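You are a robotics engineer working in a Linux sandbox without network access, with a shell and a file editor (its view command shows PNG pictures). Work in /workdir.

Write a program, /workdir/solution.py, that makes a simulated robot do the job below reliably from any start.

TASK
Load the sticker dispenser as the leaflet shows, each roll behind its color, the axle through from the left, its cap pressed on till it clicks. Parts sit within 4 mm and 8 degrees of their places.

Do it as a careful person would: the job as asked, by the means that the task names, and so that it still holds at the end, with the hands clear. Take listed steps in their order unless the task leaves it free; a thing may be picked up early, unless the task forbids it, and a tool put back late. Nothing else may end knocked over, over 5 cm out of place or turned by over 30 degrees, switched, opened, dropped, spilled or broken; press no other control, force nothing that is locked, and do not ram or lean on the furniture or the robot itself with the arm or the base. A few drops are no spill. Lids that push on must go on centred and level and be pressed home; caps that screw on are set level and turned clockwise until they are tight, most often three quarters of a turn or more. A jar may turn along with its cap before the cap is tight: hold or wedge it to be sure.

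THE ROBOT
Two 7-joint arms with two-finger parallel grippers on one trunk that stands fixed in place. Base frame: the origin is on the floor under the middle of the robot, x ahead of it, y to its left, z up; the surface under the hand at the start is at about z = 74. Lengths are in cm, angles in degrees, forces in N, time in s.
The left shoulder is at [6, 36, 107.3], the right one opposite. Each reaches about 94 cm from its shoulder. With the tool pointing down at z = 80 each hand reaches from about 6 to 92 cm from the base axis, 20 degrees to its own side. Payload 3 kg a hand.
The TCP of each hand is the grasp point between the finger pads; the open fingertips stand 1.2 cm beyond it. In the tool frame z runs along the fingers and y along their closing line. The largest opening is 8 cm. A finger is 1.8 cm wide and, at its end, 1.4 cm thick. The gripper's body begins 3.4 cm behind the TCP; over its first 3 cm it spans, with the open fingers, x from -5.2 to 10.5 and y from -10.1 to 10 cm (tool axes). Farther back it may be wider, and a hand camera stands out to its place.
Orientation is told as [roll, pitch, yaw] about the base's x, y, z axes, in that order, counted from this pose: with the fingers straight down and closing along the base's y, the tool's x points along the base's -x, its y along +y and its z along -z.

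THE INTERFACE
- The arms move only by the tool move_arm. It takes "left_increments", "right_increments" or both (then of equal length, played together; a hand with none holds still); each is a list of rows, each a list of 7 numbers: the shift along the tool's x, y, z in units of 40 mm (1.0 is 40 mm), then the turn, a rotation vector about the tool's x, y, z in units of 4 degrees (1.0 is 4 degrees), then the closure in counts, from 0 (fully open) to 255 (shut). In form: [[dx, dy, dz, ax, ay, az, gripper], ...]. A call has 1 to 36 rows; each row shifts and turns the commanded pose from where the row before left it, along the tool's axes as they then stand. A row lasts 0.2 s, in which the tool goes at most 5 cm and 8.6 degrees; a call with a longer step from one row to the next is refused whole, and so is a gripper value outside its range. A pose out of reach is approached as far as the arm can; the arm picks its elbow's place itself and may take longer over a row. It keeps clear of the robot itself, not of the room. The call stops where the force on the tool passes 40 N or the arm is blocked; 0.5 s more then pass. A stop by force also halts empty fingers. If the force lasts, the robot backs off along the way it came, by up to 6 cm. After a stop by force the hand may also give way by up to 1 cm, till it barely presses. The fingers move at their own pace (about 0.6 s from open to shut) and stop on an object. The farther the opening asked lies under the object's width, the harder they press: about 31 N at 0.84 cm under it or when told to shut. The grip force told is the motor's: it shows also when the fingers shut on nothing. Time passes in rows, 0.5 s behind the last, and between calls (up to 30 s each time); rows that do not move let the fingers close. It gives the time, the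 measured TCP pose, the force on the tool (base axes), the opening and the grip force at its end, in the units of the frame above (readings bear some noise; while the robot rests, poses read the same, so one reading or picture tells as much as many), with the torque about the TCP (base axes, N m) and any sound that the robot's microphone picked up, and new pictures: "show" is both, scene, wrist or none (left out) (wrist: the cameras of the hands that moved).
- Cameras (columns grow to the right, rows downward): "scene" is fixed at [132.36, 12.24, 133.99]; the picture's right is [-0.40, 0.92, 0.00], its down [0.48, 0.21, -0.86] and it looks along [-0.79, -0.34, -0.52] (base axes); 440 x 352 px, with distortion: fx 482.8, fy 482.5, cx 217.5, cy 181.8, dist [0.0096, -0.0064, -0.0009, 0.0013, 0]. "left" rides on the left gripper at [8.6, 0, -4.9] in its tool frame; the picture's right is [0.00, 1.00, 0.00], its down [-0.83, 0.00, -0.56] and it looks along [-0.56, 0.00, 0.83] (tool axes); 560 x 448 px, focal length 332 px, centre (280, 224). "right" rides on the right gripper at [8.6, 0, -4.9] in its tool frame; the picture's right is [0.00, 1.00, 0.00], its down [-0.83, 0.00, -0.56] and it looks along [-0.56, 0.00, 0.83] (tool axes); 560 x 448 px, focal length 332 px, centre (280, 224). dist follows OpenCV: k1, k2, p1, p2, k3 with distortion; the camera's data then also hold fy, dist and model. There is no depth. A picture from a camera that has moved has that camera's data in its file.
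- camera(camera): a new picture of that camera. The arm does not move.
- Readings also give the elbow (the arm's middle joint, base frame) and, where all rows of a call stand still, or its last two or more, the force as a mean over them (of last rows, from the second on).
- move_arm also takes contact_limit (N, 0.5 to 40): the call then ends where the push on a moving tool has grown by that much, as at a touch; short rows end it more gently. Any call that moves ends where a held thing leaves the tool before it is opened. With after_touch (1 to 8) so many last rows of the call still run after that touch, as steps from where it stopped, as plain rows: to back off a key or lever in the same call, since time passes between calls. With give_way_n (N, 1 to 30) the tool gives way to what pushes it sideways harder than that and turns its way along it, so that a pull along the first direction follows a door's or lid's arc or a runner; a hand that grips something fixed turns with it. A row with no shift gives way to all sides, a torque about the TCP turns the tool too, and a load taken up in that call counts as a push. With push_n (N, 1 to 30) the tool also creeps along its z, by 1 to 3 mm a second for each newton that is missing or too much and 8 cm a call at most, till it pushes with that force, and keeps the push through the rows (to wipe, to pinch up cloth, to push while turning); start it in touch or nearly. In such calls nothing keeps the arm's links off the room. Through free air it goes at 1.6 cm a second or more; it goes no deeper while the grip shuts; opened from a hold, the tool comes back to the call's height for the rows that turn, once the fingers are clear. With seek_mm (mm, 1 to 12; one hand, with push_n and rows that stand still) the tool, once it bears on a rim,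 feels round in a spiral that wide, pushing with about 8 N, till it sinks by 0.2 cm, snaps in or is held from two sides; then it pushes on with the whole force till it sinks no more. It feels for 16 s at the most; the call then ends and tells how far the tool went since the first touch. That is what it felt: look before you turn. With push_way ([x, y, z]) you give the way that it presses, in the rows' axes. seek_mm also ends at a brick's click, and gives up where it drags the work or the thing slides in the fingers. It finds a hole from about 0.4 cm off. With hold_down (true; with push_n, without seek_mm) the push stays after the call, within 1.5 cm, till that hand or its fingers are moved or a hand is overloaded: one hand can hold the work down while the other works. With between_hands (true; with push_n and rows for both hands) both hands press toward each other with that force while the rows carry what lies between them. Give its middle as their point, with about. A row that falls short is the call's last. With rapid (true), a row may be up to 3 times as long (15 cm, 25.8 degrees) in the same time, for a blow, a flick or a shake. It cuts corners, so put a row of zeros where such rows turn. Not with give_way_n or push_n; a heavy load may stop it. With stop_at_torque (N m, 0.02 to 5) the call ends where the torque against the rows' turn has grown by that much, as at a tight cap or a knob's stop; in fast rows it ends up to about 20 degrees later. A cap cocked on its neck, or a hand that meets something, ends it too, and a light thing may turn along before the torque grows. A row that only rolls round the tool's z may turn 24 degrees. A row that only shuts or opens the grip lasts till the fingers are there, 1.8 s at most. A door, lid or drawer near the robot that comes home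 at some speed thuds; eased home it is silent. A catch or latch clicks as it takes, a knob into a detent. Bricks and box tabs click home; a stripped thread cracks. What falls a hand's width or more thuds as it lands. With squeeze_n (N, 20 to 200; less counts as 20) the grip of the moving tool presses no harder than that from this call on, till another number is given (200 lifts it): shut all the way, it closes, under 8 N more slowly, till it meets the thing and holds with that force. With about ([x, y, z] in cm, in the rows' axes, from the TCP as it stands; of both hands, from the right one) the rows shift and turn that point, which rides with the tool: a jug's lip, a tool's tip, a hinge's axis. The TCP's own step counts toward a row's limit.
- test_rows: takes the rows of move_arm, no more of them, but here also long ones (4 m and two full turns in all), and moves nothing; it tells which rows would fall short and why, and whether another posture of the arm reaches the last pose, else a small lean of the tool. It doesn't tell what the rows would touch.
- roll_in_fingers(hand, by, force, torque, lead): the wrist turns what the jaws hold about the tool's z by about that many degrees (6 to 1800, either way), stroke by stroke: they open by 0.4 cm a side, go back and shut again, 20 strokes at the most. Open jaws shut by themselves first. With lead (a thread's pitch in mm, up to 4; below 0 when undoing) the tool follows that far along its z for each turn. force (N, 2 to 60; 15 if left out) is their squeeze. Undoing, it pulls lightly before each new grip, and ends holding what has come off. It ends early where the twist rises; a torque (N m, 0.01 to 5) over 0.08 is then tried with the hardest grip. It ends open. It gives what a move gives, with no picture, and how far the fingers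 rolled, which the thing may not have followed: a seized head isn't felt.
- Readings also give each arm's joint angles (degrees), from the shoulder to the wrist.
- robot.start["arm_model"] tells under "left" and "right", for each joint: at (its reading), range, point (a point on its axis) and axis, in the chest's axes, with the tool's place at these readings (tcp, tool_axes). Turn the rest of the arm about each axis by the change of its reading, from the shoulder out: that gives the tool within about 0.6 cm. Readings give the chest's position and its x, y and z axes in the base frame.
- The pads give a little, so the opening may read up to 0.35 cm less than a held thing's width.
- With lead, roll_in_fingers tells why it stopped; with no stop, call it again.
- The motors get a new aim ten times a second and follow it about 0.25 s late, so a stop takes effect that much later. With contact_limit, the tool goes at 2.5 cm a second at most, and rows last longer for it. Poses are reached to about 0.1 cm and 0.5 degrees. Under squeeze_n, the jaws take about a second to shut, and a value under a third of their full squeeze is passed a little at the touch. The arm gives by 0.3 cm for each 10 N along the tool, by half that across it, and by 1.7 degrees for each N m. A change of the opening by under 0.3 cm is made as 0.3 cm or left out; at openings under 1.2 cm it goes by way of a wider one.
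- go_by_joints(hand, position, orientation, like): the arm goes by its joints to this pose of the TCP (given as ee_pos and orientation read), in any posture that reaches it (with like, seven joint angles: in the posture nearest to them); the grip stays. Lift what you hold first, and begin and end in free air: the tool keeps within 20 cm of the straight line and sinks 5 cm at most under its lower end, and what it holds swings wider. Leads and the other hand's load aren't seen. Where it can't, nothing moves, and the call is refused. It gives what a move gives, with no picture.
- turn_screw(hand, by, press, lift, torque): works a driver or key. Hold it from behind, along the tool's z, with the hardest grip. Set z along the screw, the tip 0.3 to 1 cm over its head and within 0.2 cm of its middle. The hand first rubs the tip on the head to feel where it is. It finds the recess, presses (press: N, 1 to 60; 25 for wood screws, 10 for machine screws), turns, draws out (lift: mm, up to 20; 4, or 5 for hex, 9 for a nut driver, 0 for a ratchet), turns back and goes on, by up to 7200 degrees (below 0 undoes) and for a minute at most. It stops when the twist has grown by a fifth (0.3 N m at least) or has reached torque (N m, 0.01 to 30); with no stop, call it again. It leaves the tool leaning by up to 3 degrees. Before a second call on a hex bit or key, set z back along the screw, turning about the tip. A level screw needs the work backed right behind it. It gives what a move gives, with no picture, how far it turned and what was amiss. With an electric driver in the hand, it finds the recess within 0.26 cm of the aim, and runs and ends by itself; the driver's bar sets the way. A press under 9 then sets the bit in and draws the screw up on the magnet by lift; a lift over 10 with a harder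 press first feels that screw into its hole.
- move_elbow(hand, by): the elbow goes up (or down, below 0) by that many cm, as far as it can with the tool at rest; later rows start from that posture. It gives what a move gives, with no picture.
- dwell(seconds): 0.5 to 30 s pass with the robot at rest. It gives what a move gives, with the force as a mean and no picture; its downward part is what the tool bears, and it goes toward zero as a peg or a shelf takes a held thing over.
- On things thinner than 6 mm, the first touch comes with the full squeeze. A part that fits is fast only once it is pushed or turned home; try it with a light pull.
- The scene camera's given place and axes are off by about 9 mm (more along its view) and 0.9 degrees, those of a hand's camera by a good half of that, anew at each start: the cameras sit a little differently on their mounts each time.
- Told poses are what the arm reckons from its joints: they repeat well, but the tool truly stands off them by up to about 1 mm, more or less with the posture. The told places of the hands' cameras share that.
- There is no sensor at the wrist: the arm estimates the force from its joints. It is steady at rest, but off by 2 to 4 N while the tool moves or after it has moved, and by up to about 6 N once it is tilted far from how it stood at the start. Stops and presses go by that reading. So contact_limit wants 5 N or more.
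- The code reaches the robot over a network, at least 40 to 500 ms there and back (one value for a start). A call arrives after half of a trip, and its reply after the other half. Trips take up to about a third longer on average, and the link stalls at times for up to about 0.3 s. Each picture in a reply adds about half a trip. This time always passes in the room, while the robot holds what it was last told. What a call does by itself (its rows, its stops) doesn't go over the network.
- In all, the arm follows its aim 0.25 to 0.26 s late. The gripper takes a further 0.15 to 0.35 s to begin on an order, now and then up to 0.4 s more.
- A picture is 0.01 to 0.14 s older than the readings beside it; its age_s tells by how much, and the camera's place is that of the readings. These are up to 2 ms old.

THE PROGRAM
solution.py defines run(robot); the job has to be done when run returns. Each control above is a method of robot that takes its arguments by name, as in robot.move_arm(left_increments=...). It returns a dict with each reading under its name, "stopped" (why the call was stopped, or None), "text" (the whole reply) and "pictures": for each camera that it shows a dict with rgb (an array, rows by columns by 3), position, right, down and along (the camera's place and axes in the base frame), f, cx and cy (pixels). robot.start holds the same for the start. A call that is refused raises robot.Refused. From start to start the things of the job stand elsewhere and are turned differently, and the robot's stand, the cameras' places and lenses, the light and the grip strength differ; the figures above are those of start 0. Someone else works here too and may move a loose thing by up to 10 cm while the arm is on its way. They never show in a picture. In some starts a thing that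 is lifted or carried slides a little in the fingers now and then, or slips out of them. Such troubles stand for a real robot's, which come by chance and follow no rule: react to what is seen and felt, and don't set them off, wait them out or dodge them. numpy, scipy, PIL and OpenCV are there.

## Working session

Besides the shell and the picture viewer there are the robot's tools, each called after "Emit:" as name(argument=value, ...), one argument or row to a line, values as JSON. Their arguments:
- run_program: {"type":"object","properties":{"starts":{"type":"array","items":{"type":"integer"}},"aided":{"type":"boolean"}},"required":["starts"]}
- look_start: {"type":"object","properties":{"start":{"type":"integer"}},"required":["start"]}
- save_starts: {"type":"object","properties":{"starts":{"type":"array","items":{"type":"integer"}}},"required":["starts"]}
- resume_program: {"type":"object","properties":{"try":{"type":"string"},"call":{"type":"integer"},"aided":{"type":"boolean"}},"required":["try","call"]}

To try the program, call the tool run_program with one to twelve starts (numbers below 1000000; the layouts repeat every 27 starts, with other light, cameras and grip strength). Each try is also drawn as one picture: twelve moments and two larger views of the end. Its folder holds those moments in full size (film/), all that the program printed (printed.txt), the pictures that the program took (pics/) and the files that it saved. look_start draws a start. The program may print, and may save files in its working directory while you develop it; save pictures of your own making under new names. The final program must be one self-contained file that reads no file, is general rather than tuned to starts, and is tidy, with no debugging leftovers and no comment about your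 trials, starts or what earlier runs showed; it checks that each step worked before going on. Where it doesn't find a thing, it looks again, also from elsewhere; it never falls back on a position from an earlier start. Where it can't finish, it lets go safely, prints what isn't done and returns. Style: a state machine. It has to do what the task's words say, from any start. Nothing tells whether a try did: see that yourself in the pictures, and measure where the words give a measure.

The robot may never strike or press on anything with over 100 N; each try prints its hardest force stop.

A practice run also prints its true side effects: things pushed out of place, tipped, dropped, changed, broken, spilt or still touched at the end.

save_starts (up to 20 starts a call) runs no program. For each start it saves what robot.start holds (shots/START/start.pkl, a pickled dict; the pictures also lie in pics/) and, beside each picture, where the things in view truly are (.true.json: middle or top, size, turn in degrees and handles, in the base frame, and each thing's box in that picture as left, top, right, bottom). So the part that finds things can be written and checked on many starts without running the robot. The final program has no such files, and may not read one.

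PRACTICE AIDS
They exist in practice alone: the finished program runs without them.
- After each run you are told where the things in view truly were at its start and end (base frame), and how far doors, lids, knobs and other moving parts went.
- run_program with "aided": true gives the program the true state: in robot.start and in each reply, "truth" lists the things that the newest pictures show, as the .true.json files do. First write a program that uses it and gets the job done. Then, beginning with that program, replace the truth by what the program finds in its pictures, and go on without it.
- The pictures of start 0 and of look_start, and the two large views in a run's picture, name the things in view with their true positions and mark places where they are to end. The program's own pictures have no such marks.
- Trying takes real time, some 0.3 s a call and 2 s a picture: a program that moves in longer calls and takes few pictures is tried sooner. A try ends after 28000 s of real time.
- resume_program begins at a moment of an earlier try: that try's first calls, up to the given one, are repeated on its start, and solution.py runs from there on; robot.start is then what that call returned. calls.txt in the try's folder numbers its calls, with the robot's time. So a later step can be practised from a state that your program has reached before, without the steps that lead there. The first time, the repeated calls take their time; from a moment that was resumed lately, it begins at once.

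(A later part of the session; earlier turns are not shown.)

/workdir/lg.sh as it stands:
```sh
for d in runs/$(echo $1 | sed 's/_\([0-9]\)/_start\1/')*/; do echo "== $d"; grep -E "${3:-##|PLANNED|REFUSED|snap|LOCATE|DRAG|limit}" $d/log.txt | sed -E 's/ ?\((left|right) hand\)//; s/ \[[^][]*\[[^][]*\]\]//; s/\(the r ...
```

```bash
cd /workdir; cat src/g_job.py
```

```text
# For each hand: where its camera stands, the point of the table that it looks at, and its yaw.
OUTLOOKS = {"right": [((44, -20, 117), (47, -19), 0), ((60, -17, 116), (76, -17), 0), ((58, -22, 114), (60, 2), 80)],
            "left": [((44, 6, 117), (48, 2), -10), ((58, 12, 116), (75, 6), -20), ((52, 4, 115), (58, -26), -75)]}
# Where a part is tried when it catches: two offsets across its way, and the angle by which its leading end is raised.
NUDGES = [(reach * np.cos(angle), reach * np.sin(angle), 0) for reach, first in ((0.14, 0), (0.28, 0.5))
          for angle in (np.array([0, 2, 1, 3]) + first) * np.pi / 2]
DROOPS = [(0, 0, 2), (0, 0, 4), (0, 0, -2), (0, 0.3, 1), (0, -0.3, 1), (0, 0, 6), (0, 0, -4), (0, 0, 8),
          (0, 0.3, 3.5), (0, -0.3, 3.5)]
PATIENCE = 12
PRESS = 32

State = enum.Enum("State", "SURVEY PLAN APPROACH GRASP CARRY BACK_UP THREAD INSERT PRESS RELEASE VERIFY "
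                           "RECOVER PUT_BACK DRAG SEARCH SCAN STAND_CLEAR GIVE_UP END")


class Job:
    """The state machine. Each state's method does one step, checks it, and returns the next state."""

    def __init__(self, robot):
        self.robot, self.bench = robot, Bench()
        self.hands = [Hand(robot, "right", pointing(42, -28, 130)), Hand(robot, "left", pointing(42, 30, 130))]
        self.planner = Planner(self.bench, self.hands)
        self.views, self.lost = [], {}
        self.choice = self.site = None
        self.surveyed = self.clicked = self.guessing = False
        self.setbacks = 0

    def run(self):
        state = State.SURVEY
        while state is not State.END and self.setbacks < PATIENCE + 12:
            if self.setbacks >= PATIENCE + 9:
                state = State.GIVE_UP
            elif self.setbacks >= PATIENCE and state in (State.SURVEY, State.PLAN, State.SCAN):
                state = State.STAND_CLEAR
            try:
                state = getattr(self, state.name.lower())()
            except (Setback, self.robot.Refused) as setback:
                print(f"Setback in {state.name}: {setback}")
                self.setbacks += 1
                state = State.RECOVER
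        missing = [part.name for part in self.bench.parts if not part.seated]
        print("Not in place: " + ", ".join(missing) if missing else "The dispenser is loaded.")

    # Moving about and looking.

    def travel(self, hand, goal):
        if within(hand.aim, goal, 3, 15):
            return hand.slide(goal)
        for route in self.planner.routes(hand, goal):
            with contextlib.suppress(self.robot.Refused):
                for stop in route:
                    hand.swing(*stop)
                return
        hand.feel(shift(*np.clip(where(hand.park) - where(hand.aim), -1.5, (1.5, 1.5, 5))) @ hand.aim)
        raise Setback(f"there is no free way for the {hand.side} arm")

    def over_table(self, hand, height):
        return raised(hand.aim, self.bench.level + height - where(hand.aim)[2])

    def park(self, hand):
        if apart(hand.aim, hand.park)[0] > 1:
            self.travel(hand, hand.park)

    def get_clear(self):
        """Takes both hands out from among the things."""
        helper = self.planner.other(self.choice.hand)
        try:
            helper.withdraw()
            self.park(helper)
        finally:
            self.choice.hand.withdraw()

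    def look_from(self, hand, pose):
        self.park(self.planner.other(hand))
        self.travel(hand, pose)
        if hand.opening < 8:
            hand.grip(8)
        return hand.look()

    def look_round(self):
        """Pictures of the whole bench, each time from a little elsewhere."""
        aside = turn(Z, 100 * self.setbacks)[:3, 0] * 5 * (self.setbacks > 0)
        return [self.look_from(hand, outlook(eye + aside, (*target, self.bench.level) + 2 * aside, yaw))
                for hand in self.hands for eye, target, yaw in OUTLOOKS[hand.side]]

    def tick_off(self, part):
        self.bench.seat(part)
        self.setbacks = 0

    def lose(self, thing, pose):
        self.lost[thing], thing.pose = pose, None

    def sight(self, thing, view):
        if not self.bench.track(thing, view):
            self.lose(thing, thing.pose)
            raise Setback(f"the {thing.name} is not where it should be")

    def holding(self):
        gap, width = self.choice.hand.gap, self.choice.grasp.width
        return abs(gap - width) < min(0.5, 0.7 * width)

    def check_grip(self):
        if not self.holding():
            raise Setback(f"the {self.choice.part.name} is not in the fingers")

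    def let_go(self, opening):
        part, hand = self.choice.part, self.choice.hand
        hand.grip(opening)
        hand.load, part.hand, part.pose = None, None, hand.pose @ part.pose

    def tool_poses(self):
        """The way of the tool for the part as it lies in the fingers."""
        choice = self.choice
        return choice.site @ choice.placing.way @ choice.placing.seat @ inverse(choice.part.pose)

    def lead_in(self, start, end, leeway, nudges=NUDGES):
        """Leads the part from start to end, feeling about where it catches. Tells whether it got there."""
        hand = self.choice.hand
        along, length = unit(where(end) - where(start)), apart(start, end)[0]
        across = np.array([np.cross(along, end[:3, 1]), end[:3, 1]])
        hand.trail.append(start)
        for *aside, angle in [(0, 0, 0)] + nudges:
            def nudged(pose):
                return shift(*where(pose) + aside @ across) @ turn(np.cross(along, Z), angle) @ attitude(pose)

            hand.settle(nudged(start))
            missing = hand.feel(nudged(end))
            self.check_grip()
            if missing < leeway:
                return True
            start = shift(*-min(missing + 0.8, length) * along) @ end
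            hand.slide(nudged(start), 0.5)
        return False

    # The states.

    def survey(self):
        bench = self.bench
        for hand in self.hands:
            hand.slide(raised(hand.aim, max(1, 108 - where(hand.aim)[2])))
        self.views += self.look_round()
        for hand in self.hands:
            if not calibrate_on_fingers(hand, [view for view in self.views if view.hand is hand]):
                raise Setback(f"the {hand.side} camera does not show the fingers")
        bench.clear()
        for thing in bench.things:
            if thing is bench.axle:
                bench.lay_out(self.views)
            if not bench.find(thing, self.views):
                raise Setback(f"the {thing.name} is not to be seen")
            if thing is bench.frame:
                calibrate(bench, self.views, (10, 8, 6, 4, 3, 2, 2))
            if thing is bench.axle:
                bench.add_cradle()
        calibrate(bench, self.views, (3, 2, 2, 1.5))
        self.surveyed, self.setbacks = True, 0
        return State.PLAN

    def due(self):
        """The part whose turn it is."""
        bench = self.bench
        if not bench.parts[0].seated and (self.site is None or not within(self.site, bench.frame.pose, 0.7, 2)):
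            return bench.frame
        return next((part for part in bench.parts if not part.seated), None)

    def plan(self):
        bench, planner = self.bench, self.planner
        if self.due() is bench.frame:
            self.site, self.setbacks = planner.site(), self.setbacks + (self.site is not None)
            if self.site is None:
                return State.DRAG
        part = self.due()
        if part is None:
            return State.STAND_CLEAR
        site = self.site if part is bench.frame else bench.frame.pose
        self.choice = planner.choose(part, part.fitting, site[None])
        if not self.choice and part is bench.plates[0]:
            part.pose, bench.plates[1].pose = bench.plates[1].pose, part.pose
            self.choice = planner.choose(part, part.fitting, site[None])
        if not self.choice and part is not bench.frame and not planner.sequels(part):
            self.lose(bench.frame, bench.frame.pose)
            raise Setback(f"there is no room to put the {part.name} in")
        if not self.choice:
            self.choice, self.setbacks = planner.turning(part), self.setbacks + 1
        return State.APPROACH if self.choice else State.DRAG

    def approach(self):
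        choice = self.choice
        view = self.look_from(choice.hand, self.planner.lookout(choice.hand, raised(choice.pick, HOVER)))
        self.sight(choice.part, view)
        if self.bench.is_mistaken(choice.part, [view]):
            self.lose(choice.part, choice.part.pose)
            raise Setback(f"the {choice.part.name} does not lie as it should")
        return State.GRASP

    def grasp(self):
        choice = self.choice
        part, hand, grasp, pick = choice.part, choice.hand, choice.grasp, choice.pick
        threaded = choice.placing.backing and part.is_at(self.bench.way_in(part))
        self.travel(hand, raised(pick, HOVER))
        hand.grip(grasp.opening)
        hand.trail = [raised(pick, LIFT)]
        low = where(pick)[2] - fingertips(np.degrees(np.arccos(-pick[2, 2] * 0.9999))) < self.bench.level + 0.18
        hand.advance(raised(pick, 0.5 * low))
        hand.settle(raised(pick, 0.5 * low))
        if low:
            hand.feel(raised(pick, -1), 0.15)
        hand.grip(0)
        choice.origin, hand.load, part.hand, part.pose = pick @ inverse(grasp.pose), part, hand, inverse(grasp.pose)
        self.check_grip()
        if threaded:
            hand.trail = list(self.tool_poses()[:-1])
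        hand.withdraw()
        self.check_grip()
        return State.CARRY

    def carry(self):
        choice, bench = self.choice, self.bench
        if self.assembling():
            self.travel(choice.hand, self.planner.lookout(choice.hand, self.tool_poses()[0]))
            self.check_grip()
            view = choice.hand.look()
            bench.regauge(choice.part, view)
            self.sight(bench.frame, view)
            choice.site = bench.frame.pose
        self.travel(choice.hand, self.tool_poses()[0])
        self.check_grip()
        return State.BACK_UP if choice.placing.backing else State.INSERT

    def assembling(self):
        return self.choice.placing is self.choice.part.fitting and self.choice.part is not self.bench.frame

    def back_up(self):
        hand, backing = self.choice.hand, self.choice.placing.backing
        helper = self.planner.other(hand)
        above, behind, against = self.choice.site @ backing.ways[self.choice.backing]
        self.planner.tried[id(backing), self.choice.backing] += 1
        hand.slide(self.tool_poses()[-3])
        helper.grip(backing.opening)
        self.travel(helper, above)
        helper.advance(behind)
        helper.advance(against, 0.5)
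        return State.THREAD if self.choice.part is self.bench.axle else State.INSERT

    def thread(self):
        """Leads the axle through and home. If it catches at the far wall, it is let go a moment to fall in line."""
        hand, onward = self.choice.hand, self.choice.site[:3, 0]
        *_, start, end = self.tool_poses()
        hand.advance(start)
        if not self.lead_in(start, end, 2.5, DROOPS):
            raise Setback("the axle does not go in")
        missing = apart(hand.pose, end)[0]
        if missing > 0.3:
            start = shift(*-missing * onward) @ end
            hand.grip(self.choice.placing.play)
            hand.settle(start)
            hand.grip(0)
            if not self.lead_in(shift(*-0.6 * onward) @ start, end, 0.3, DROOPS):
                raise Setback("the axle does not go through")
        hand.feel(shift(*1.5 * onward) @ hand.aim, 0.15)
        return State.RELEASE

    def insert(self):
        part, hand, bench = self.choice.part, self.choice.hand, self.bench
        *_, start, end = self.tool_poses()
        pressed = self.choice.placing is bench.cap.fitting
        if pressed:
            end = shift(*0.2 * self.choice.site[:3, 0]) @ end
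        hand.advance(start)
        hand.sounds.clear()
        if not self.lead_in(start, end, 0.3 if self.assembling() else 0.9):
            raise Setback(f"the {part.name} does not go in")
        if self.choice.placing is bench.bar.fitting:
            before = part.pose
            bench.regauge(part, hand.look())
            if not within(before, part.pose, 0.5, 4):
                raise Setback("the guide bar has caught on its pins")
        return State.PRESS if pressed else State.RELEASE

    def press(self):
        """Squeezes the cap onto the axle between the two hands, harder and harder till it clicks."""
        hand, onward = self.choice.hand, self.choice.site[:3, 0]
        helper = self.planner.other(hand)

        def close_in(by, helper_by):
            goals = {hand: shift(*-by * onward) @ hand.aim, helper: shift(*helper_by * onward) @ helper.aim}
            move(self.robot, goals, 1)

        for _ in range(20):
            close_in(0.12, 0.12)
            if hand.sounds or max(np.linalg.norm([hand.force, helper.force], axis=1)) > PRESS:
                break
        close_in(-0.2, -0.5)
        self.check_grip()
        self.clicked = bool(hand.sounds)
        if not self.clicked:
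            raise Setback("the cap does not click")
        return State.RELEASE

    def release(self):
        hand = self.choice.hand
        self.let_go(self.choice.placing.play)
        self.choice.part.pose = self.choice.site @ self.choice.placing.seat
        hand.trail = [raised(hand.aim, HOVER)]
        self.get_clear()
        return State.VERIFY

    def verify(self):
        part, hand, bench = self.choice.part, self.choice.hand, self.bench
        if not any(self.choice.placing is placing for placing in (part.fitting, *part.turnings)):
            self.lose(part, part.pose)
            return State.SEARCH
        view = self.look_from(hand, self.planner.lookout(hand, hand.aim))
        if not self.assembling():
            self.sight(part, view)
            return State.PLAN
        self.sight(bench.frame, view)
        if not bench.sits(part, view):
            raise Setback(f"the {part.name} is not to be seen in its place")
        self.tick_off(part)
        return State.PLAN

    def recover(self):
        """Gets the hands out into free air, and decides how to go on."""
        if not self.choice:
            for hand in self.hands:
                hand.withdraw()
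            return State.SEARCH if self.surveyed else State.SURVEY
        part, hand = self.choice.part, self.choice.hand
        hand.grip(hand.opening)
        if hand.load and not self.holding():
            if hand.gap > 0.2 and apart(hand.pose @ part.pose, self.choice.origin)[0] > 1:
                hand.feel(self.over_table(hand, 2))
            self.let_go(self.choice.grasp.opening if hand.gap > 0.2 else 0)
            self.lose(part, part.pose)
            hand.trail = [raised(hand.aim, max(1, self.bench.level + 16 - where(hand.aim)[2]))]
        elif not hand.load and part.pose is not None:
            self.lose(part, part.pose)
        self.get_clear()
        if not hand.load:
            return State.SEARCH
        self.choice.tries += 1
        return State.PUT_BACK if self.lost or self.choice.tries > 1 else State.CARRY

    def put_back(self):
        choice, hand = self.choice, self.choice.hand
        end = choice.origin @ inverse(choice.part.pose)
        self.travel(hand, raised(end, LIFT))
        if not self.lead_in(raised(end, LIFT), end, 0.9):
            hand.feel(end)
        self.let_go(choice.grasp.opening)
        self.lose(choice.part, choice.part.pose)
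        hand.withdraw()
        return State.SEARCH

    def drag(self):
        """Draws along a part that cannot be taken: the frame by a wall, others under the fingertips."""
        part, self.choice = self.due(), None
        dragging = self.planner.dragging(part)
        if not dragging:
            self.lose(part, part.pose)
            raise Setback(f"there is no way to take the {part.name}")
        hand, start, *onward = dragging
        self.park(self.planner.other(hand))
        self.travel(hand, raised(start, HOVER))
        self.lose(part, part.pose)
        self.setbacks += 1
        if part is self.bench.frame:
            hand.grip(2.5)
            hand.advance(start)
            hand.grip(0)
            try:
                for pose in onward:
                    hand.slide(pose, 0.3)
            finally:
                hand.grip(2.5)
        else:
            hand.grip(0)
            hand.trail = [hand.aim]
            hand.feel(raised(start, -1.5), 0.25)
            for pose in onward:
                goal = raised(pose, where(hand.aim)[2] - where(pose)[2])
                hand.slide(goal, 0.3, push_n=8, push_way=(-pose[2, :3]).tolist())
        hand.trail = [raised(hand.aim, HOVER)]
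        hand.withdraw()
        return State.SEARCH

    def search(self):
        """Looks from several sides at the place where a lost part is thought to be."""
        if not self.lost:
            return State.PLAN
        bench, part = self.bench, min(self.lost, key=self.bench.in_order.index)
        spot = where(self.lost[part])
        views = [self.look_from(hand, pose) for hand, pose in self.planner.vantages(spot)]
        if len(views) < 3:
            views += self.look_round()
        mark = bench.locate(part, views, self.lost[part], bench.ground(0.6, spot, 16))
        expected, self.guessing = part.is_at([self.lost[part]]) and not self.guessing, False
        if mark < (SURE if expected else BEYOND_DOUBT):
            part.pose = None
            return State.SCAN
        del self.lost[part]
        finished = part is not bench.frame and (self.clicked or part is not bench.cap)
        if np.linalg.norm((where(part.pose) - spot)[:2]) > 11:
            self.lose(part, part.pose)
            self.setbacks += 1
        elif finished and part.is_at(bench.way_in(part)[-1:]):
            self.tick_off(part)
        return State.SEARCH

    def scan(self):
        """Looks over the whole bench for where to search next."""
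        part = min(self.lost, key=self.bench.in_order.index)
        self.setbacks, self.guessing = self.setbacks + 1, True
        self.bench.locate(part, self.look_round(), self.lost[part], self.bench.ground(0.6))
        self.lose(part, part.pose)
        return State.SEARCH

    def stand_clear(self):
        for hand in self.hands:
            hand.withdraw()
            self.park(hand)
        return State.END

    def give_up(self):
        """The last resort: what is still held is set down under the hand."""
        for hand in self.hands:
            if hand.load:
                with contextlib.suppress(Setback):
                    hand.feel(self.over_table(hand, 1.3))
                self.let_go(self.choice.grasp.opening)
                hand.trail = [self.over_table(hand, 16)]
            hand.withdraw()
        return State.END


def run(robot):
    Job(robot).run()
```

```bash
cd /workdir; cat src/e_plan.py src/f_hand.py
```

```text
HOVER, LIFT = 9, 12
SHOULDER_UP = (0, 16, 0, 0, 0, 0, 0)
EASY = np.array([(-140, -75, -140, 48, -140, 18, -185), (140, 75, 140, 155, 140, 150, 95)])
# The dispenser's half sizes, the finer steps by which its site is sought, and how far off it may come to stand.
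FOOT = (7.5, 5.5)
NEARBY = (shift(*grid(steps(1, 0.5), steps(1, 0.5)).T)[:, None] @ turn(Z, steps(5, 5))).reshape(-1, 4, 4)
SLOP = (shift(*grid(span(0.5), span(0.5)).T)[:, None] @ turn(Z, span(1.2))).reshape(-1, 4, 4)


@dataclasses.dataclass
class Choice:
    """A part's trip. hold is the tool's pose in the part's axes, origin the part's pose as it was taken."""

    part: Part
    placing: Placing
    site: np.ndarray
    hand: object
    grasp: Grasp
    hold: np.ndarray
    backing: int
    origin: np.ndarray = None
    tries: int = 0

    @property
    def pick(self):
        return self.part.pose @ self.hold


def gripper_balls(opening):
    """Balls (x, y, z, radius) in the tool's axes that enclose the gripper with some room to spare."""
    def across(*offsets):
        return np.outer((-1, 1), opening / 2 + np.array(offsets)).ravel()
    return np.vstack([grid(span(0.85), across(0.05, 1.32), [1.1], [0.15]), grid([0], across(0.7), [0.2], [0.9]),
                      grid([0], across(1.5), [-2.3], [1.3]), grid(span(1.4), steps(9.6, 2.4), [-3.9], [1.1]),
                      grid([0], steps(8, 4), [-8.5], [3.2]), grid([0], [0], (-14, -20, -26), [5.8]),
                      [(-3.6, 0, -6.3, 2.9), (5, 0, -7, 2.8), (9.2, 0, -6.6, 3.4)]])


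def arm_balls(hand, joints, opening):
    """The middles and radii of balls that enclose a gripper, its load and its forearm."""
    tool, points, axes = hand.kinematics.forward(joints)
    balls = gripper_balls(opening)
    if hand.load:
        balls = np.r_[balls, np.insert(carry(hand.load.pose, hand.load.shape.outline[::6]), 3, 0.8, 1)]
    forearm = np.linspace(points[..., 3, :], points[..., 5, :], 6, axis=-2)
    housing = forearm[..., 3:, :] + 8.5 * hand.kinematics.mirror * axes[..., 5:6, :]
    return (np.concatenate([carry(tool, balls[:, :3]), forearm, housing], -2),
            np.r_[balls[:, 3], 8.5, 8.5, 8.5, 6.5, 5, 7, 5.5, 4.2, 5.6])


def arm_solids(hand):
    """Stubby rods that roughly fill an arm as it stands."""
    middles, radii = arm_balls(hand, hand.joints, hand.gap)
    return Solids(shift(*middles.T), np.outer(radii, (0.7, 0.85, 0.85)), radii > 0)[radii > 2.5]


def clearance(obstacles, middles, radii):
    return (obstacles.distance(middles) - radii).min(-1)


def tightness(room):
    """The cost of having so little room."""
    return np.where(room > 0, np.maximum(0, 1 - room / 1.5) ** 2, np.inf)


def strain(hand, joints):
    """The cost of a posture: it grows toward the joints' limits."""
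    cost = ((np.maximum(0, np.maximum(EASY[0] - joints, joints - EASY[1])) / 10) ** 2).sum(-1)
    allowed = ((joints > hand.kinematics.low + 4) & (joints < hand.kinematics.high - 4)).all(-1)
    return np.where(allowed, cost, np.inf)


def from_above(tools):
    return (tools[..., 2, 2] < -0.3) & (abs(tools[..., 2, 1]) < 0.4)


def outlook(eye, target, yaw):
    """The tool pose that sets the camera at the eye, looking at the target."""
    x, y, z = turn(Z, -yaw)[:3, :3] @ np.subtract(target, eye)
    camera = shift(*eye) @ turn(Z, yaw) @ turn(X, np.degrees(np.arctan2(y, -z)))
    camera = camera @ turn(Y, -np.degrees(np.arctan2(x, np.hypot(y, z)))) @ FINGERS_DOWN @ turn(Z, 90)
    return camera @ inverse(MOUNT)


class Planner:
    """Chooses where the dispenser stands, which hand takes a part and how, and the ways through the air."""

    def __init__(self, bench, hands):
        self.bench, self.hands, self.tried = bench, hands, collections.Counter()

    def other(self, hand):
        return self.hands[hand is self.hands[0]]

    def staleness(self, *means):
        """The cost of trying yet again what has been tried more than once."""
        return 2 * max(0, self.tried[means] - 1)

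    def parked(self, hand):
        return block(span(12), span(11), (-4, 50)).at(shift(*where(hand.park)))

    def rate(self, hand, poses, opening, obstacles):
        """The cost of a hand's passing through rows of poses (the last but two axes), and its balls there."""
        joints = hand.kinematics.solve(poses)
        costs = strain(hand, joints).max(-1)
        middles, radii = arm_balls(hand, np.nan_to_num(joints), opening)
        able = np.isfinite(costs)
        costs[able] += tightness(clearance(obstacles, middles[able], radii).min(-1))
        return costs, middles, radii

    def backings(self, hand, backing, sites, obstacles, middles, radii):
        """The cost and the number of the best way to back the work at each site, beside the other hand's balls."""
        poses, solve = sites[:, None, None] @ backing.ways, hand.kinematics.solve
        costs, own, own_radii = self.rate(hand, poses, backing.opening, obstacles)
        able = np.nonzero(np.isfinite(costs))
        own, others = own[able], middles[able[0]][:, -3::2, None, radii > 2.5]

        def room(balls):
            gaps = np.linalg.norm(balls[:, None, own_radii > 2.5, None] - others, axis=-1) - radii[radii > 2.5]
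            return (gaps.min(-1) - own_radii[own_radii > 2.5]).min((1, 2))

        coming = arm_balls(hand, 0.75 * solve(poses[able][:, 0]) + 0.25 * solve(hand.park), backing.opening)[0]
        costs[able] += tightness(np.minimum(room(own[:, 0]), room(own[:, -1]))) + np.clip(-1 - room(coming), 0, 4)
        costs += [self.staleness(id(backing), k) for k in range(len(backing.ways))]
        return costs.min(1), costs.argmin(1)

    def puttings(self, hand, placing, grasp, sites, obstacles):
        """The cost of a placing at each site, and the number of the way by which the other hand backs it."""
        helper, poses = self.other(hand), sites[:, None] @ placing.way @ placing.seat @ grasp.pose
        costs, middles, radii = self.rate(hand, poses, placing.play, obstacles + self.parked(helper))
        backings, able = np.zeros(len(sites), int), np.isfinite(costs)
        if placing.backing:
            more, backings[able] = self.backings(helper, placing.backing, sites[able], obstacles, middles[able], radii)
            costs[able] += more
        return costs + grasp.cost, backings

    def takings(self, hand, part, grasp, obstacles):
        """The poses from above that give a grasp of a part, each with its cost and the arm's balls."""
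        picks = part.pose @ part.likeness[:, None] @ grasp.offsets @ grasp.pose
        offsets, picks = np.nonzero(from_above(picks))[1], picks[from_above(picks)]
        costs, middles, radii = self.rate(hand, raised(picks[:, None], [0, LIFT / 4, LIFT]), grasp.opening,
                                          obstacles + self.parked(self.other(hand)))
        costs += 10 * abs(picks[:, 2, 1]) + (offsets > 0)
        return [(picks[k], costs[k], middles[k, 0], radii) for k in np.flatnonzero(np.isfinite(costs))]

    def choose(self, part, placing, sites, extra=0):
        """The best way to take a part to one of the sites, which may have extra costs; None if there is none."""
        bench, options = self.bench, [(np.inf, None)]
        beside = bench.obstacles(part, bench.frame) if placing is part.fitting else bench.obstacles(part)
        for hand, grasp in itertools.product(self.hands, placing.grasps):
            takings = self.takings(hand, part, grasp, bench.obstacles(part))
            if takings:
                costs, backings = self.puttings(hand, placing, grasp, sites, beside)
                costs += extra + self.staleness(hand, id(grasp))
                k = costs.argmin()
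                options += [(costs[k] + cost + np.sum(np.divide(apart(hand.pose, pick), (100, 300))),
                             Choice(part, placing, sites[k], hand, grasp, inverse(part.pose) @ pick, backings[k]))
                            for pick, cost, _, _ in takings]
        choice = min(options, key=FIRST)[1]
        if choice:
            self.tried[choice.hand, id(choice.grasp)] += 1
        return choice

    def ease(self, part, sites):
        """The least cost of fitting a part, in its turn, for the dispenser at each of the sites."""
        bench, never = self.bench, np.full(len(sites), np.inf)
        built = bench.in_order[:bench.in_order.index(part)]
        dispenser = sum((other.shape.solids.at(other.fitting.seat) for other in built), Solids())
        obstacles = bench.obstacles(part, *built)

        def taking(hand, grasp):
            return np.min([never] + [cost + tightness(clearance(dispenser, carry(inverse(sites), middles), radii))
                                     for _, cost, middles, radii in self.takings(hand, part, grasp, obstacles)], 0)

        turns = itertools.product(self.hands, part.turnings[0].grasps if part is bench.cap else ())
        turned, least = np.min([never] + [taking(hand, grasp) for hand, grasp in turns], 0), never
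        for hand, grasp in itertools.product(self.hands, part.fitting.grasps):
            costs = np.minimum(turned, taking(hand, grasp))
            able = np.isfinite(costs)
            costs[able] += self.puttings(hand, part.fitting, grasp, sites[able], obstacles)[0]
            least = np.minimum(least, costs)
        return least

    def ground_costs(self, part, halves, sites):
        """The costs of sites for free ground of the given half sizes. The front edge is shunned."""
        bench = self.bench
        ground = carry(sites, grid(*(np.linspace(*span(half), 5) for half in halves), [0.5]))
        room = (bench.solids(part) + bench.margins).distance(ground).min(-1)
        return tightness((room - 1.2) / 2) + 3 * np.exp(-bench.margins[:1].distance(ground).min(-1) / 4)

    def free_sites(self, part, halves, step, yaws):
        """Poses on the table with free ground of the given half sizes, and their costs."""
        bench = self.bench
        spots = grid(np.arange(36, 80, step), steps(32, step), [bench.level])
        spots = spots[(bench.solids(part) + bench.margins).distance(spots) > min(halves)]
        sites = (shift(*spots.T)[:, None] @ turn(Z, np.arange(0, 360, yaws))).reshape(-1, 4, 4)
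        costs = self.ground_costs(part, halves, sites)
        return sites[np.isfinite(costs)], costs[np.isfinite(costs)]

    def shortlist(self, sites, count):
        """So many of the sites for the dispenser as suit the hardest steps best."""
        bench, frame = self.bench, self.bench.frame
        costs = self.ground_costs(frame, FOOT, sites)
        for part, kept in ((bench.axle, 400), (bench.cap, 150), (frame, count)):
            costs = costs + self.ease(part, sites)
            best = np.argsort(costs)[:kept]
            sites, costs = sites[best], costs[best]
        return sites

    def site(self):
        """The place for the dispenser where all parts are easiest to put in; where it stands if that will do."""
        bench, frame = self.bench, self.bench.frame
        sites = self.shortlist(self.free_sites(frame, FOOT, 2, 15)[0], 30)
        sites = np.r_[sites, self.shortlist((sites[:8, None] @ NEARBY).reshape(-1, 4, 4), 30)]
        costs = self.ground_costs(frame, FOOT, sites) + self.ease(frame, sites)
        if within(frame.pose, bench.on_table(where(frame.pose), heading(frame.pose)), 0.3, 2):
            sites, costs = np.r_[[frame.pose], sites], np.r_[-3, costs]
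        for part in bench.parts:
            more = self.ease(part, (sites[:, None] @ SLOP).reshape(-1, 4, 4))
            costs += np.minimum(more * (2 if part.fitting.backing else 1), 200).reshape(-1, len(SLOP)).mean(1)
        self.cost = costs.min()
        return sites[costs.argmin()] if costs.min() < 200 else None

    def laying_down(self, part, placing, sequels):
        """The best way to lay a part down on free ground, where one of the sequels (hand, grasp, cost) can take it."""
        obstacles = self.bench.obstacles(part)
        if not any(self.takings(hand, part, grasp, obstacles) for hand in self.hands for grasp in placing.grasps):
            return None
        sites, costs = self.free_sites(part, carry(placing.seat, part.shape.points).max(0)[:2] + (1.5, 2.4), 3, 30)
        costs += np.linalg.norm(where(sites) - where(part.pose), axis=1) / 30
        costs += 6 * np.exp(-(self.bench.solids(part) + self.bench.bounds).distance(where(sites) + 6 * Z) / 5)
        near = np.argsort(costs)[:900]
        sites, costs, then = sites[near], costs[near], np.full(len(near), 50.0)
        for hand, grasp, cost in sequels:
            picks = placing.seat @ part.likeness @ grasp.pose
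            picks = picks[from_above(picks) & (abs(picks[:, 2, 1]) < 0.14)]
            for pick in picks[::1 + len(picks) // 6]:
                then = np.minimum(then, cost + self.rate(hand, raised((sites @ pick)[:, None], [0, LIFT]),
                                                         grasp.opening + 1.5, obstacles)[0])
        return self.choose(part, placing, sites, costs + then)

    def as_it_lies(self, part):
        """A placing that takes a part by its easiest hold and sets it down in the same attitude, or None."""
        obstacles = self.bench.obstacles(part)
        takings = [(cost + grasp.cost, pick, grasp) for hand in self.hands for grasp in part.holds
                   for pick, cost, _, _ in self.takings(hand, part, grasp, obstacles)]
        if not takings:
            return None
        _, pick, grasp = min(takings, key=FIRST)
        seat, balls = attitude(pick @ inverse(grasp.pose)), gripper_balls(grasp.opening)
        lowest = min(carry(seat, part.shape.points)[:, 2].min(),
                     (carry(seat @ grasp.pose, balls[:, :3])[:, 2] - balls[:, 3]).min())
        return laying([grasp], raised(seat, -lowest), grasp.opening)

    def sequels(self, part):
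        """The hands and grasps, with their costs, by which a part can be put into the dispenser where it stands."""
        site, obstacles = self.bench.frame.pose, self.bench.obstacles(part, self.bench.frame)
        return [(hand, grasp, cost) for hand, grasp in itertools.product(self.hands, part.fitting.grasps)
                for cost in self.puttings(hand, part.fitting, grasp, site[None], obstacles)[0] if np.isfinite(cost)]

    def turning(self, part):
        """The best way to lay down a part that cannot be fitted from where and how it lies."""
        sequels = self.sequels(part)
        for placing in part.turnings:
            choice = self.laying_down(part, placing, sequels)
            if choice:
                return choice
            sequels += [(hand, grasp, 10) for hand in self.hands for grasp in placing.grasps]
        placing = self.as_it_lies(part)
        return placing and self.laying_down(part, placing, sequels)

    def ways_out(self, part):
        """The best few rows of moves over the table, with their costs, that get a part to where it can be taken."""
        bench, middle, outline = self.bench, where(part.pose), carry(part.pose, part.shape.outline)
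        bearings, lengths, spins = grid(np.arange(0, 360, 20), (2, 5, 9), steps(80, 40)).T[..., None]
        shares = np.linspace(0, 1, 7)
        moves = shift(*middle) @ turn(Z, bearings) @ shift(lengths * shares) @ turn(Z, spins * shares - bearings)
        moves, taken = moves @ shift(*-middle), bench.solids(part) + bench.margins
        bumps = np.sqrt((taken.distance(carry(moves, outline)) < 0.2).mean(-1)).sum(-1)
        ends = carry(moves[:, -1], outline * [1, 1, 0] + (bench.level + 0.3) * Z)
        reach = np.min([np.linalg.norm(ends.mean(1) - hand.kinematics.shoulder, axis=1) for hand in self.hands], 0)
        costs = 30 * bumps + 3 * np.exp(-taken.distance(ends).min(-1) / 2) + np.maximum(0, reach - 82) / 2
        costs, then = costs + abs(spins[:, 0]) / 80, 35 - lengths[:, 0]
        for hand, grasp in itertools.product(self.hands, part.holds or part.fitting.grasps):
            picks = part.pose @ part.likeness @ grasp.pose
            picks = moves[:, -1:] @ picks[from_above(picks)][:4]
            takings = self.rate(hand, picks[:, :, None], grasp.opening + 1, bench.obstacles(part))[0]
            then = np.minimum(then, takings.min(1, initial=np.inf))
        return [(moves[k, ::2], (costs + then)[k]) for k in np.argsort(costs + then)[:8]]

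    def dragging(self, part):
        """A hand and the poses through which it can drag a part: in, if it is nearly in, else out. Or None."""
        bench, middle, outline = self.bench, where(part.pose), carry(part.pose, part.shape.outline)
        ways, options = [], [(np.inf, None)]
        if part is bench.frame:
            starts = part.pose @ BY_WALL
        else:
            spots = np.r_[[middle], middle + 0.6 * (outline - middle)[::len(outline) // 12]]
            turns = grid(np.arange(0, 360, 30), (0, -28, 28)).T
            starts = (shift(*spots.T)[:, None] @ pointing(0, 0, 0.5, *turns) @ shift(0, 0, -1.2)).reshape(-1, 4, 4)
            if part.is_at(bench.way_in(part)) and not self.staleness(part):
                ways = [(way(0 * Z, 1.6 * (where(bench.way_in(part)[-1]) - middle) * [1, 1, 0]), 0)]
                self.tried[part,] += 1
        for hand, (moves, cost) in itertools.product(self.hands, ways or self.ways_out(part)):
            poses = np.r_[way(HOVER * Z), moves] @ starts[:, None]
            costs = self.rate(hand, poses, 0, bench.obstacles(part) + self.parked(self.other(hand)))[0]
            costs += np.linalg.norm(where(starts) - middle, axis=1) / 2 + 60 * (1 + starts[:, 2, 2]) + 2 * cost
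            costs += 10 * np.maximum(0, (starts[:, :3, 2] * unit(where(poses[:, -1]) - where(starts))).sum(1))
            options.append((costs.min(), (hand, *poses[costs.argmin(), 1:])))
        return min(options, key=FIRST)[1]

    def vantages(self, point):
        """A few hands and poses that give pictures of the table round a point from different sides."""
        target = np.array([*point[:2], self.bench.level])
        slants, yaws = grid((0, 1, 2), np.arange(0, 360, 22.5)).T
        poses = np.array([outlook(target + turn(Z, yaw)[:3, :3] @ (-15 - 7 * slant, 0, 29 - 2 * slant), target, yaw)
                          for slant, yaw in zip(slants, yaws)])
        costs = np.array([self.rate(hand, poses[:, None], 8, self.bench.obstacles() + self.parked(self.other(hand)))[0]
                          for hand in self.hands]) + 4 * slants
        chosen = []
        while len(chosen) < 4 and np.isfinite(costs.min()):
            side, k = np.unravel_index(costs.argmin(), costs.shape)
            chosen.append((side, k))
            costs += 20 * tightness((abs((yaws - yaws[k] + 180) % 360 - 180) - 30) / 40)
        return [(self.hands[side], poses[k]) for side, k in sorted(chosen)]

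    def lookout(self, hand, tool):
        """The tool's pose, set more upright if it leans so far that its camera would miss what lies under it."""
        if -0.45 < tool[2, 0] < 0.75:
            return tool
        rises, tilts, yaws = grid((0, 5), (0, 25 * np.sign(tool[2, 0])), (0, -30, 30, 180)).T
        poses = raised(pointing(*where(tool), heading(tool @ turn(Z, 90)) - 90 + yaws, tilts), rises)
        costs = self.rate(hand, poses[:, None], 8, self.bench.obstacles())[0] + abs(yaws) / 90 + rises / 5
        return poses[costs.argmin()] if np.isfinite(costs.min()) else tool

    def routes(self, hand, goal):
        """Yields lists of (pose, joints) by which a hand can swing to the goal through free air, the shortest first."""
        things, forward = self.bench.obstacles(), hand.kinematics.forward
        everything = things + arm_solids(self.other(hand))
        postures = np.array([hand.joints, np.nan_to_num(hand.kinematics.solve(goal))])
        halfway = shift(*(where(hand.pose) + where(goal)) / 2) @ attitude(forward(postures.mean(0))[0])
        firsts, lasts = ([[], [raised(pose, 10)], [raised(pose, 22)], [forward(joints - SHOULDER_UP)[0]]]
                         for pose, joints in zip((hand.pose, goal), postures))
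        lists = [[*first, *middle, *last, goal] for first in firsts for last in lasts
                 for middle in ([], [raised(halfway, 5)], [raised(halfway, 18)], [hand.park])]
        demands = (1.5, everything), (0.2, everything), (0.2, things)
        for (berth, obstacles), poses in itertools.product(demands, sorted(lists, key=len)):
            stops = hand.kinematics.solve(np.array(poses))
            if not np.isfinite(strain(hand, stops)).all():
                continue
            path = np.linspace(np.r_[[hand.joints], stops[:-1]], stops, 24)
            tips = where(forward(path)[0])
            astray = np.linalg.norm(tips - np.linspace(tips[0], tips[-1], 24), axis=-1).max()
            sunk = (np.minimum(tips[0, :, 2], tips[-1, :, 2]) - tips[..., 2]).max()
            middles, radii = arm_balls(hand, path, hand.gap)
            room = obstacles.distance(middles) - radii
            at_ends = np.minimum(room[0, 0], np.maximum(room[-1, -1], -radii / 4))
            if astray < 18 and sunk < 4 and (room > np.minimum(at_ends - 0.2, berth)).all():
                yield list(zip(poses, stops))


TOUCH = 12


class Setback(Exception):
    """A step that did not work out."""


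class OutOfReach(Setback):
    """A move that the arm could not follow to its end."""


class Hand:
    """One arm with its gripper and camera.

    pose is where the tool is read to be, aim where it was last sent, trail the way by which it came from free air.
    """

    def __init__(self, robot, side, park):
        self.robot, self.side, self.park = robot, side, park
        self.kinematics = Kinematics(robot.start, side)
        self.mount = Body(None, MOUNT, [0.5] * 6, self)
        self.table_colour = self.load = None
        self.sounds = []
        self.note(robot.start)
        self.aim, self.opening, self.trail = self.pose, 8, []

    def note(self, reply):
        spin = Rotation.from_euler("xyz", reply[self.side + "_orientation"], degrees=True).as_rotvec()
        self.pose = twist(reply[self.side + "_ee_pos"], spin) @ FINGERS_DOWN
        self.joints = np.array(reply[self.side + "_joint angles"])
        self.gap = reply[self.side + "_finger_gap"]
        self.force = np.array(reply[self.side + "_wrist_force"])
        self.sounds += [reply["heard"]] if reply.get("heard") else []

    def look(self):
        return View(self, self.robot.camera(camera=self.side)["pictures"][self.side], self.gap)

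    def rows(self, goal, count):
        poses = np.r_[[self.aim], between(self.aim, goal, count)]
        closure = round(255 * (1 - self.opening / 8))
        return [[*(where(step) / 4).tolist(), *(np.degrees(rotvec(step)) / 4).tolist(), closure]
                for step in inverse(poses[:-1]) @ poses[1:]]

    def slide(self, goal, stride=2.5, **limits):
        """Moves the tool straight to the goal."""
        distance, angle = apart(self.aim, goal)
        move(self.robot, {self: goal}, int(np.clip(np.ceil(max(distance / stride, angle / 5)), 1, 36)), **limits)

    def feel(self, goal, stride=0.5):
        """Moves the tool slowly toward the goal till it touches something. Returns how far it is short."""
        self.slide(goal, stride, contact_limit=TOUCH)
        return apart(self.pose, goal)[0]

    def advance(self, goal, leeway=0.4):
        """Feels its way to the goal, in among the things."""
        self.trail.append(self.aim)
        if self.feel(goal) > leeway:
            raise Setback(f"the {self.side} hand met something on its way")

    def withdraw(self):
        while self.trail:
            with contextlib.suppress(OutOfReach):
                self.slide(self.trail[-1], 1.5)
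            self.trail.pop()

    def settle(self, goal):
        """Takes up what the arm lags behind its aim."""
        for _ in range(3):
            distance, angle = apart(self.pose, goal)
            if distance + angle / 8 < 0.08:
                break
            self.aim = self.pose
            self.slide(goal)

    def grip(self, opening):
        self.opening = opening
        self.slide(self.aim)

    def swing(self, goal, joints, splits=2):
        """Goes to the goal by the joints, in shorter stages if the robot finds the way too long."""
        angles = Rotation.from_matrix((goal @ FINGERS_DOWN)[:3, :3]).as_euler("xyz", degrees=True)
        try:
            reply = self.robot.go_by_joints(hand=self.side, position=where(goal).tolist(),
                                            orientation=angles.tolist(), like=joints.tolist())
        except self.robot.Refused:
            if not splits:
                raise
            halfway = (self.joints + joints) / 2
            self.swing(self.kinematics.forward(halfway)[0], halfway, splits - 1)
            return self.swing(goal, joints, splits - 1)
        self.note(self.robot.dwell(seconds=0.5))
        self.aim = self.pose if reply["stopped"] else goal
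        if reply["stopped"]:
            raise Setback(reply["stopped"])


def move(robot, goals, count, **limits):
    """Moves one or both hands straight to their goals in so many rows. Any stop but a touch is a setback."""
    rows = {hand.side + "_increments": hand.rows(goal, count) for hand, goal in goals.items()}
    reply = robot.move_arm(**rows, **limits)
    unreached = "out of reach" in reply["text"]
    for hand, goal in goals.items():
        hand.note(reply)
        hand.aim = hand.pose if reply["stopped"] or unreached or "push_n" in limits else goal
    if reply["stopped"] and "as was asked" not in reply["stopped"]:
        raise Setback(reply["stopped"])
    if unreached and not all(within(hand.pose, goal, 0.5, 3) for hand, goal in goals.items()):
        raise OutOfReach("a pose is out of reach")
```

```bash
cd /workdir; ls runs/040_start443 runs/040_start427; sh lg.sh 040_443 200; tail -30 runs/040_start443/log.txt | cut -c1-260; cat runs/040_start443/printed.txt | tail
```

```text
runs/040_start427:
calls.txt
film
film.png
log.txt
p10.png
p100.png
p105.png
p116.png
p124.png
p127.png
p13.png
p136.png
p144.png
p147.png
p156.png
p164.png
p167.png
p176.png
p18.png
p200.png
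p203.png
p21.png
p219.png
p222.png
p225.png
p231.png
p236.png
p239.png
p24.png
p242.png
p247.png
p250.png
p253.png
p258.png
p261.png
p264.png
p269.png
p274.png
p277.png
p280.png
p285.png
p288.png
p29.png
p291.png
p296.png
p299.png
p302.png
p305.png
p308.png
p311.png
p314.png
p319.png
p322.png
p325.png
p330.png
p333.png
p336.png
p339.png
p342.png
p345.png
p348.png
p353.png
p356.png
p359.png
p364.png
p367.png
p370.png
p373.png
p376.png
p379.png
p382.png
p387.png
p390.png
p393.png
p398.png
p401.png
p404.png
p409.png
p414.png
p417.png
p420.png
p425.png
p428.png
p431.png
p436.png
p439.png
p442.png
p445.png
p448.png
p451.png
p454.png
p459.png
p462.png
p465.png
p470.png
p473.png
p476.png
p479.png
p48.png
p482.png
p485.png
p488.png
p493.png
p496.png
p499.png
p504.png
p507.png
p51.png
p510.png
p515.png
p520.png
p523.png
p526.png
p531.png
p534.png
p537.png
p542.png
p545.png
p548.png
p551.png
p554.png
p557.png
p560.png
p565.png
p568.png
p571.png
p576.png
p579.png
p582.png
p585.png
p63.png
p7.png
p74.png
p77.png
p89.png
pics
printed.txt
rec.pkl
solution.py

runs/040_start443:
calls.txt
film
film.png
log.txt
p10.png
p108.png
p111.png
p114.png
p13.png
p18.png
p21.png
p24.png
p38.png
p41.png
p44.png
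p49.png
p63.png
p66.png
p69.png
p7.png
p74.png
p88.png
p91.png
p94.png
pics
printed.txt
solution.py
== runs/040_start443/
DRAG
 32 mo r 75.4 [65.12, -17.24, 79.62] F [-0.2, -2.3, 1.2] g 0.51 row 4: the force on the tool passed its limit at 40 N 
## DRAG: stopped in row 4: the force on the tool passed its limit at 40 N 
LOCATE 0 frame 4 0.63 err [-0.04 0.09 0. ] yaw 0.1 tilt 0.0/0 [ 70.86 -18.51 74. ]
DRAG
LOCATE 1 frame 4 0.61 err [-0.04 -0.06 0. ] yaw -0.2 tilt 0.0/0 [ 76.44 -12.77 74. ]
DRAG
LOCATE 2 frame 3 0.62 err [-0.03 0. 0. ] yaw 0.0 tilt 0.0/0 [ 77.2 -17.27 74. ]
DRAG
  78 mo r 222.0 [76.69, -6.83, 79.6] F [0.6, 0.4, 0.7] g 2.51   
  79 mo r 223.5 [76.71, -6.86, 79.61] F [1.3, -0.8, 1.6] g 0.51   
  80 mo r 225.7 [76.87, -7.91, 79.64] F [-2.4, 7.6, 1.5] g 0.48   
  81 mo r 227.9 [77.22, -9.59, 79.57] F [0.4, 9.1, 0.4] g 0.51   
  82 mo r 230.0 [77.52, -11.39, 79.54] F [-0.5, 6.0, 0.2] g 0.48   
  83 mo r 232.0 [77.52, -11.38, 79.55] F [0.7, 0.9, 0.3] g 2.51   
  84 mo r 234.2 [77.65, -11.75, 88.56] F [0.9, -0.3, -0.1] g 2.51   
SEARCH
  85 go r 235.9 [69.39, -12.73, 97.08] F [0.2, 0.1, 1.3] g 2.51 [20, 31, 0, 88, 2, 68, 19]  
  87 mo r 239.2 [69.4, -12.73, 97.09] F [0.1, 0.0, 1.2] g 8.0   
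  89 go r 242.7 [73.78, -19.29, 97.07] F [0.4, 0.4, 1.1] g 8.0 [15, 34, 1, 84, -6, 66, -49]  
  92 go r 249.2 [73.73, -6.23, 97.12] F [0.3, -1.6, -0.5] g 8.0 [23, 40, -1, 74, 8, 66, 86]  
LOCATE 2 frame 3 0.62 [0.58, 0.08, 0.62, 0.58, 0.1, [0.68]] err [-0.03  0.    0.  ] yaw 0.0 tilt 0.0/0 [ 77.2  -17.27  74.  ]
SEARCH
PLAN
DRAG
  95 go r 272.8 [77.5, -11.33, 88.61] F [0.1, 0.2, 1.5] g 8.0 [18, 50, 2, 70, -2, 60, 9]  
  97 mo r 276.2 [77.49, -11.33, 88.59] F [0.2, -0.3, 0.9] g 2.51   
  98 mo r 281.6 [77.49, -11.32, 79.57] F [-0.3, -0.7, 1.4] g 2.51   
  99 mo r 283.4 [77.5, -11.4, 79.47] F [1.5, -2.5, 1.9] g 0.51   
  100 mo r 284.9 [77.41, -11.03, 79.47] F [0.6, -9.3, 1.6] g 0.51   
  101 mo r 286.5 [77.27, -10.38, 79.46] F [-0.1, -8.8, 0.6] g 0.51   
  102 mo r 288.1 [77.12, -9.75, 79.44] F [2.2, -8.8, 0.1] g 0.48   
  103 mo r 290.9 [77.13, -9.77, 79.57] F [0.4, -1.0, -0.8] g 2.51   
  104 mo r 293.2 [77.05, -9.38, 88.62] F [1.7, -0.2, 0.4] g 2.51   
SEARCH
  105 go r 295.7 [70.17, -17.25, 97.1] F [0.5, -1.4, 1.2] g 2.51 [15, 30, 1, 89, 2, 67, 15]  
  107 mo r 299.7 [70.13, -17.32, 97.1] F [0.4, -1.2, 0.6] g 8.0   
  109 go r 303.2 [74.49, -23.79, 97.1] F [-0.4, 0.3, 0.5] g 8.0 [10, 34, 1, 84, -7, 66, -53]  
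  112 go r 309.7 [74.52, -10.73, 97.1] F [-0.4, -0.7, 0.8] g 8.0 [20, 39, -2, 77, 9, 65, 82]  
Setback in DRAG: stopped in row 4 (right hand): the force on the tool passed its limit at 40 N (the readings are from after the stop); the commanded p
```

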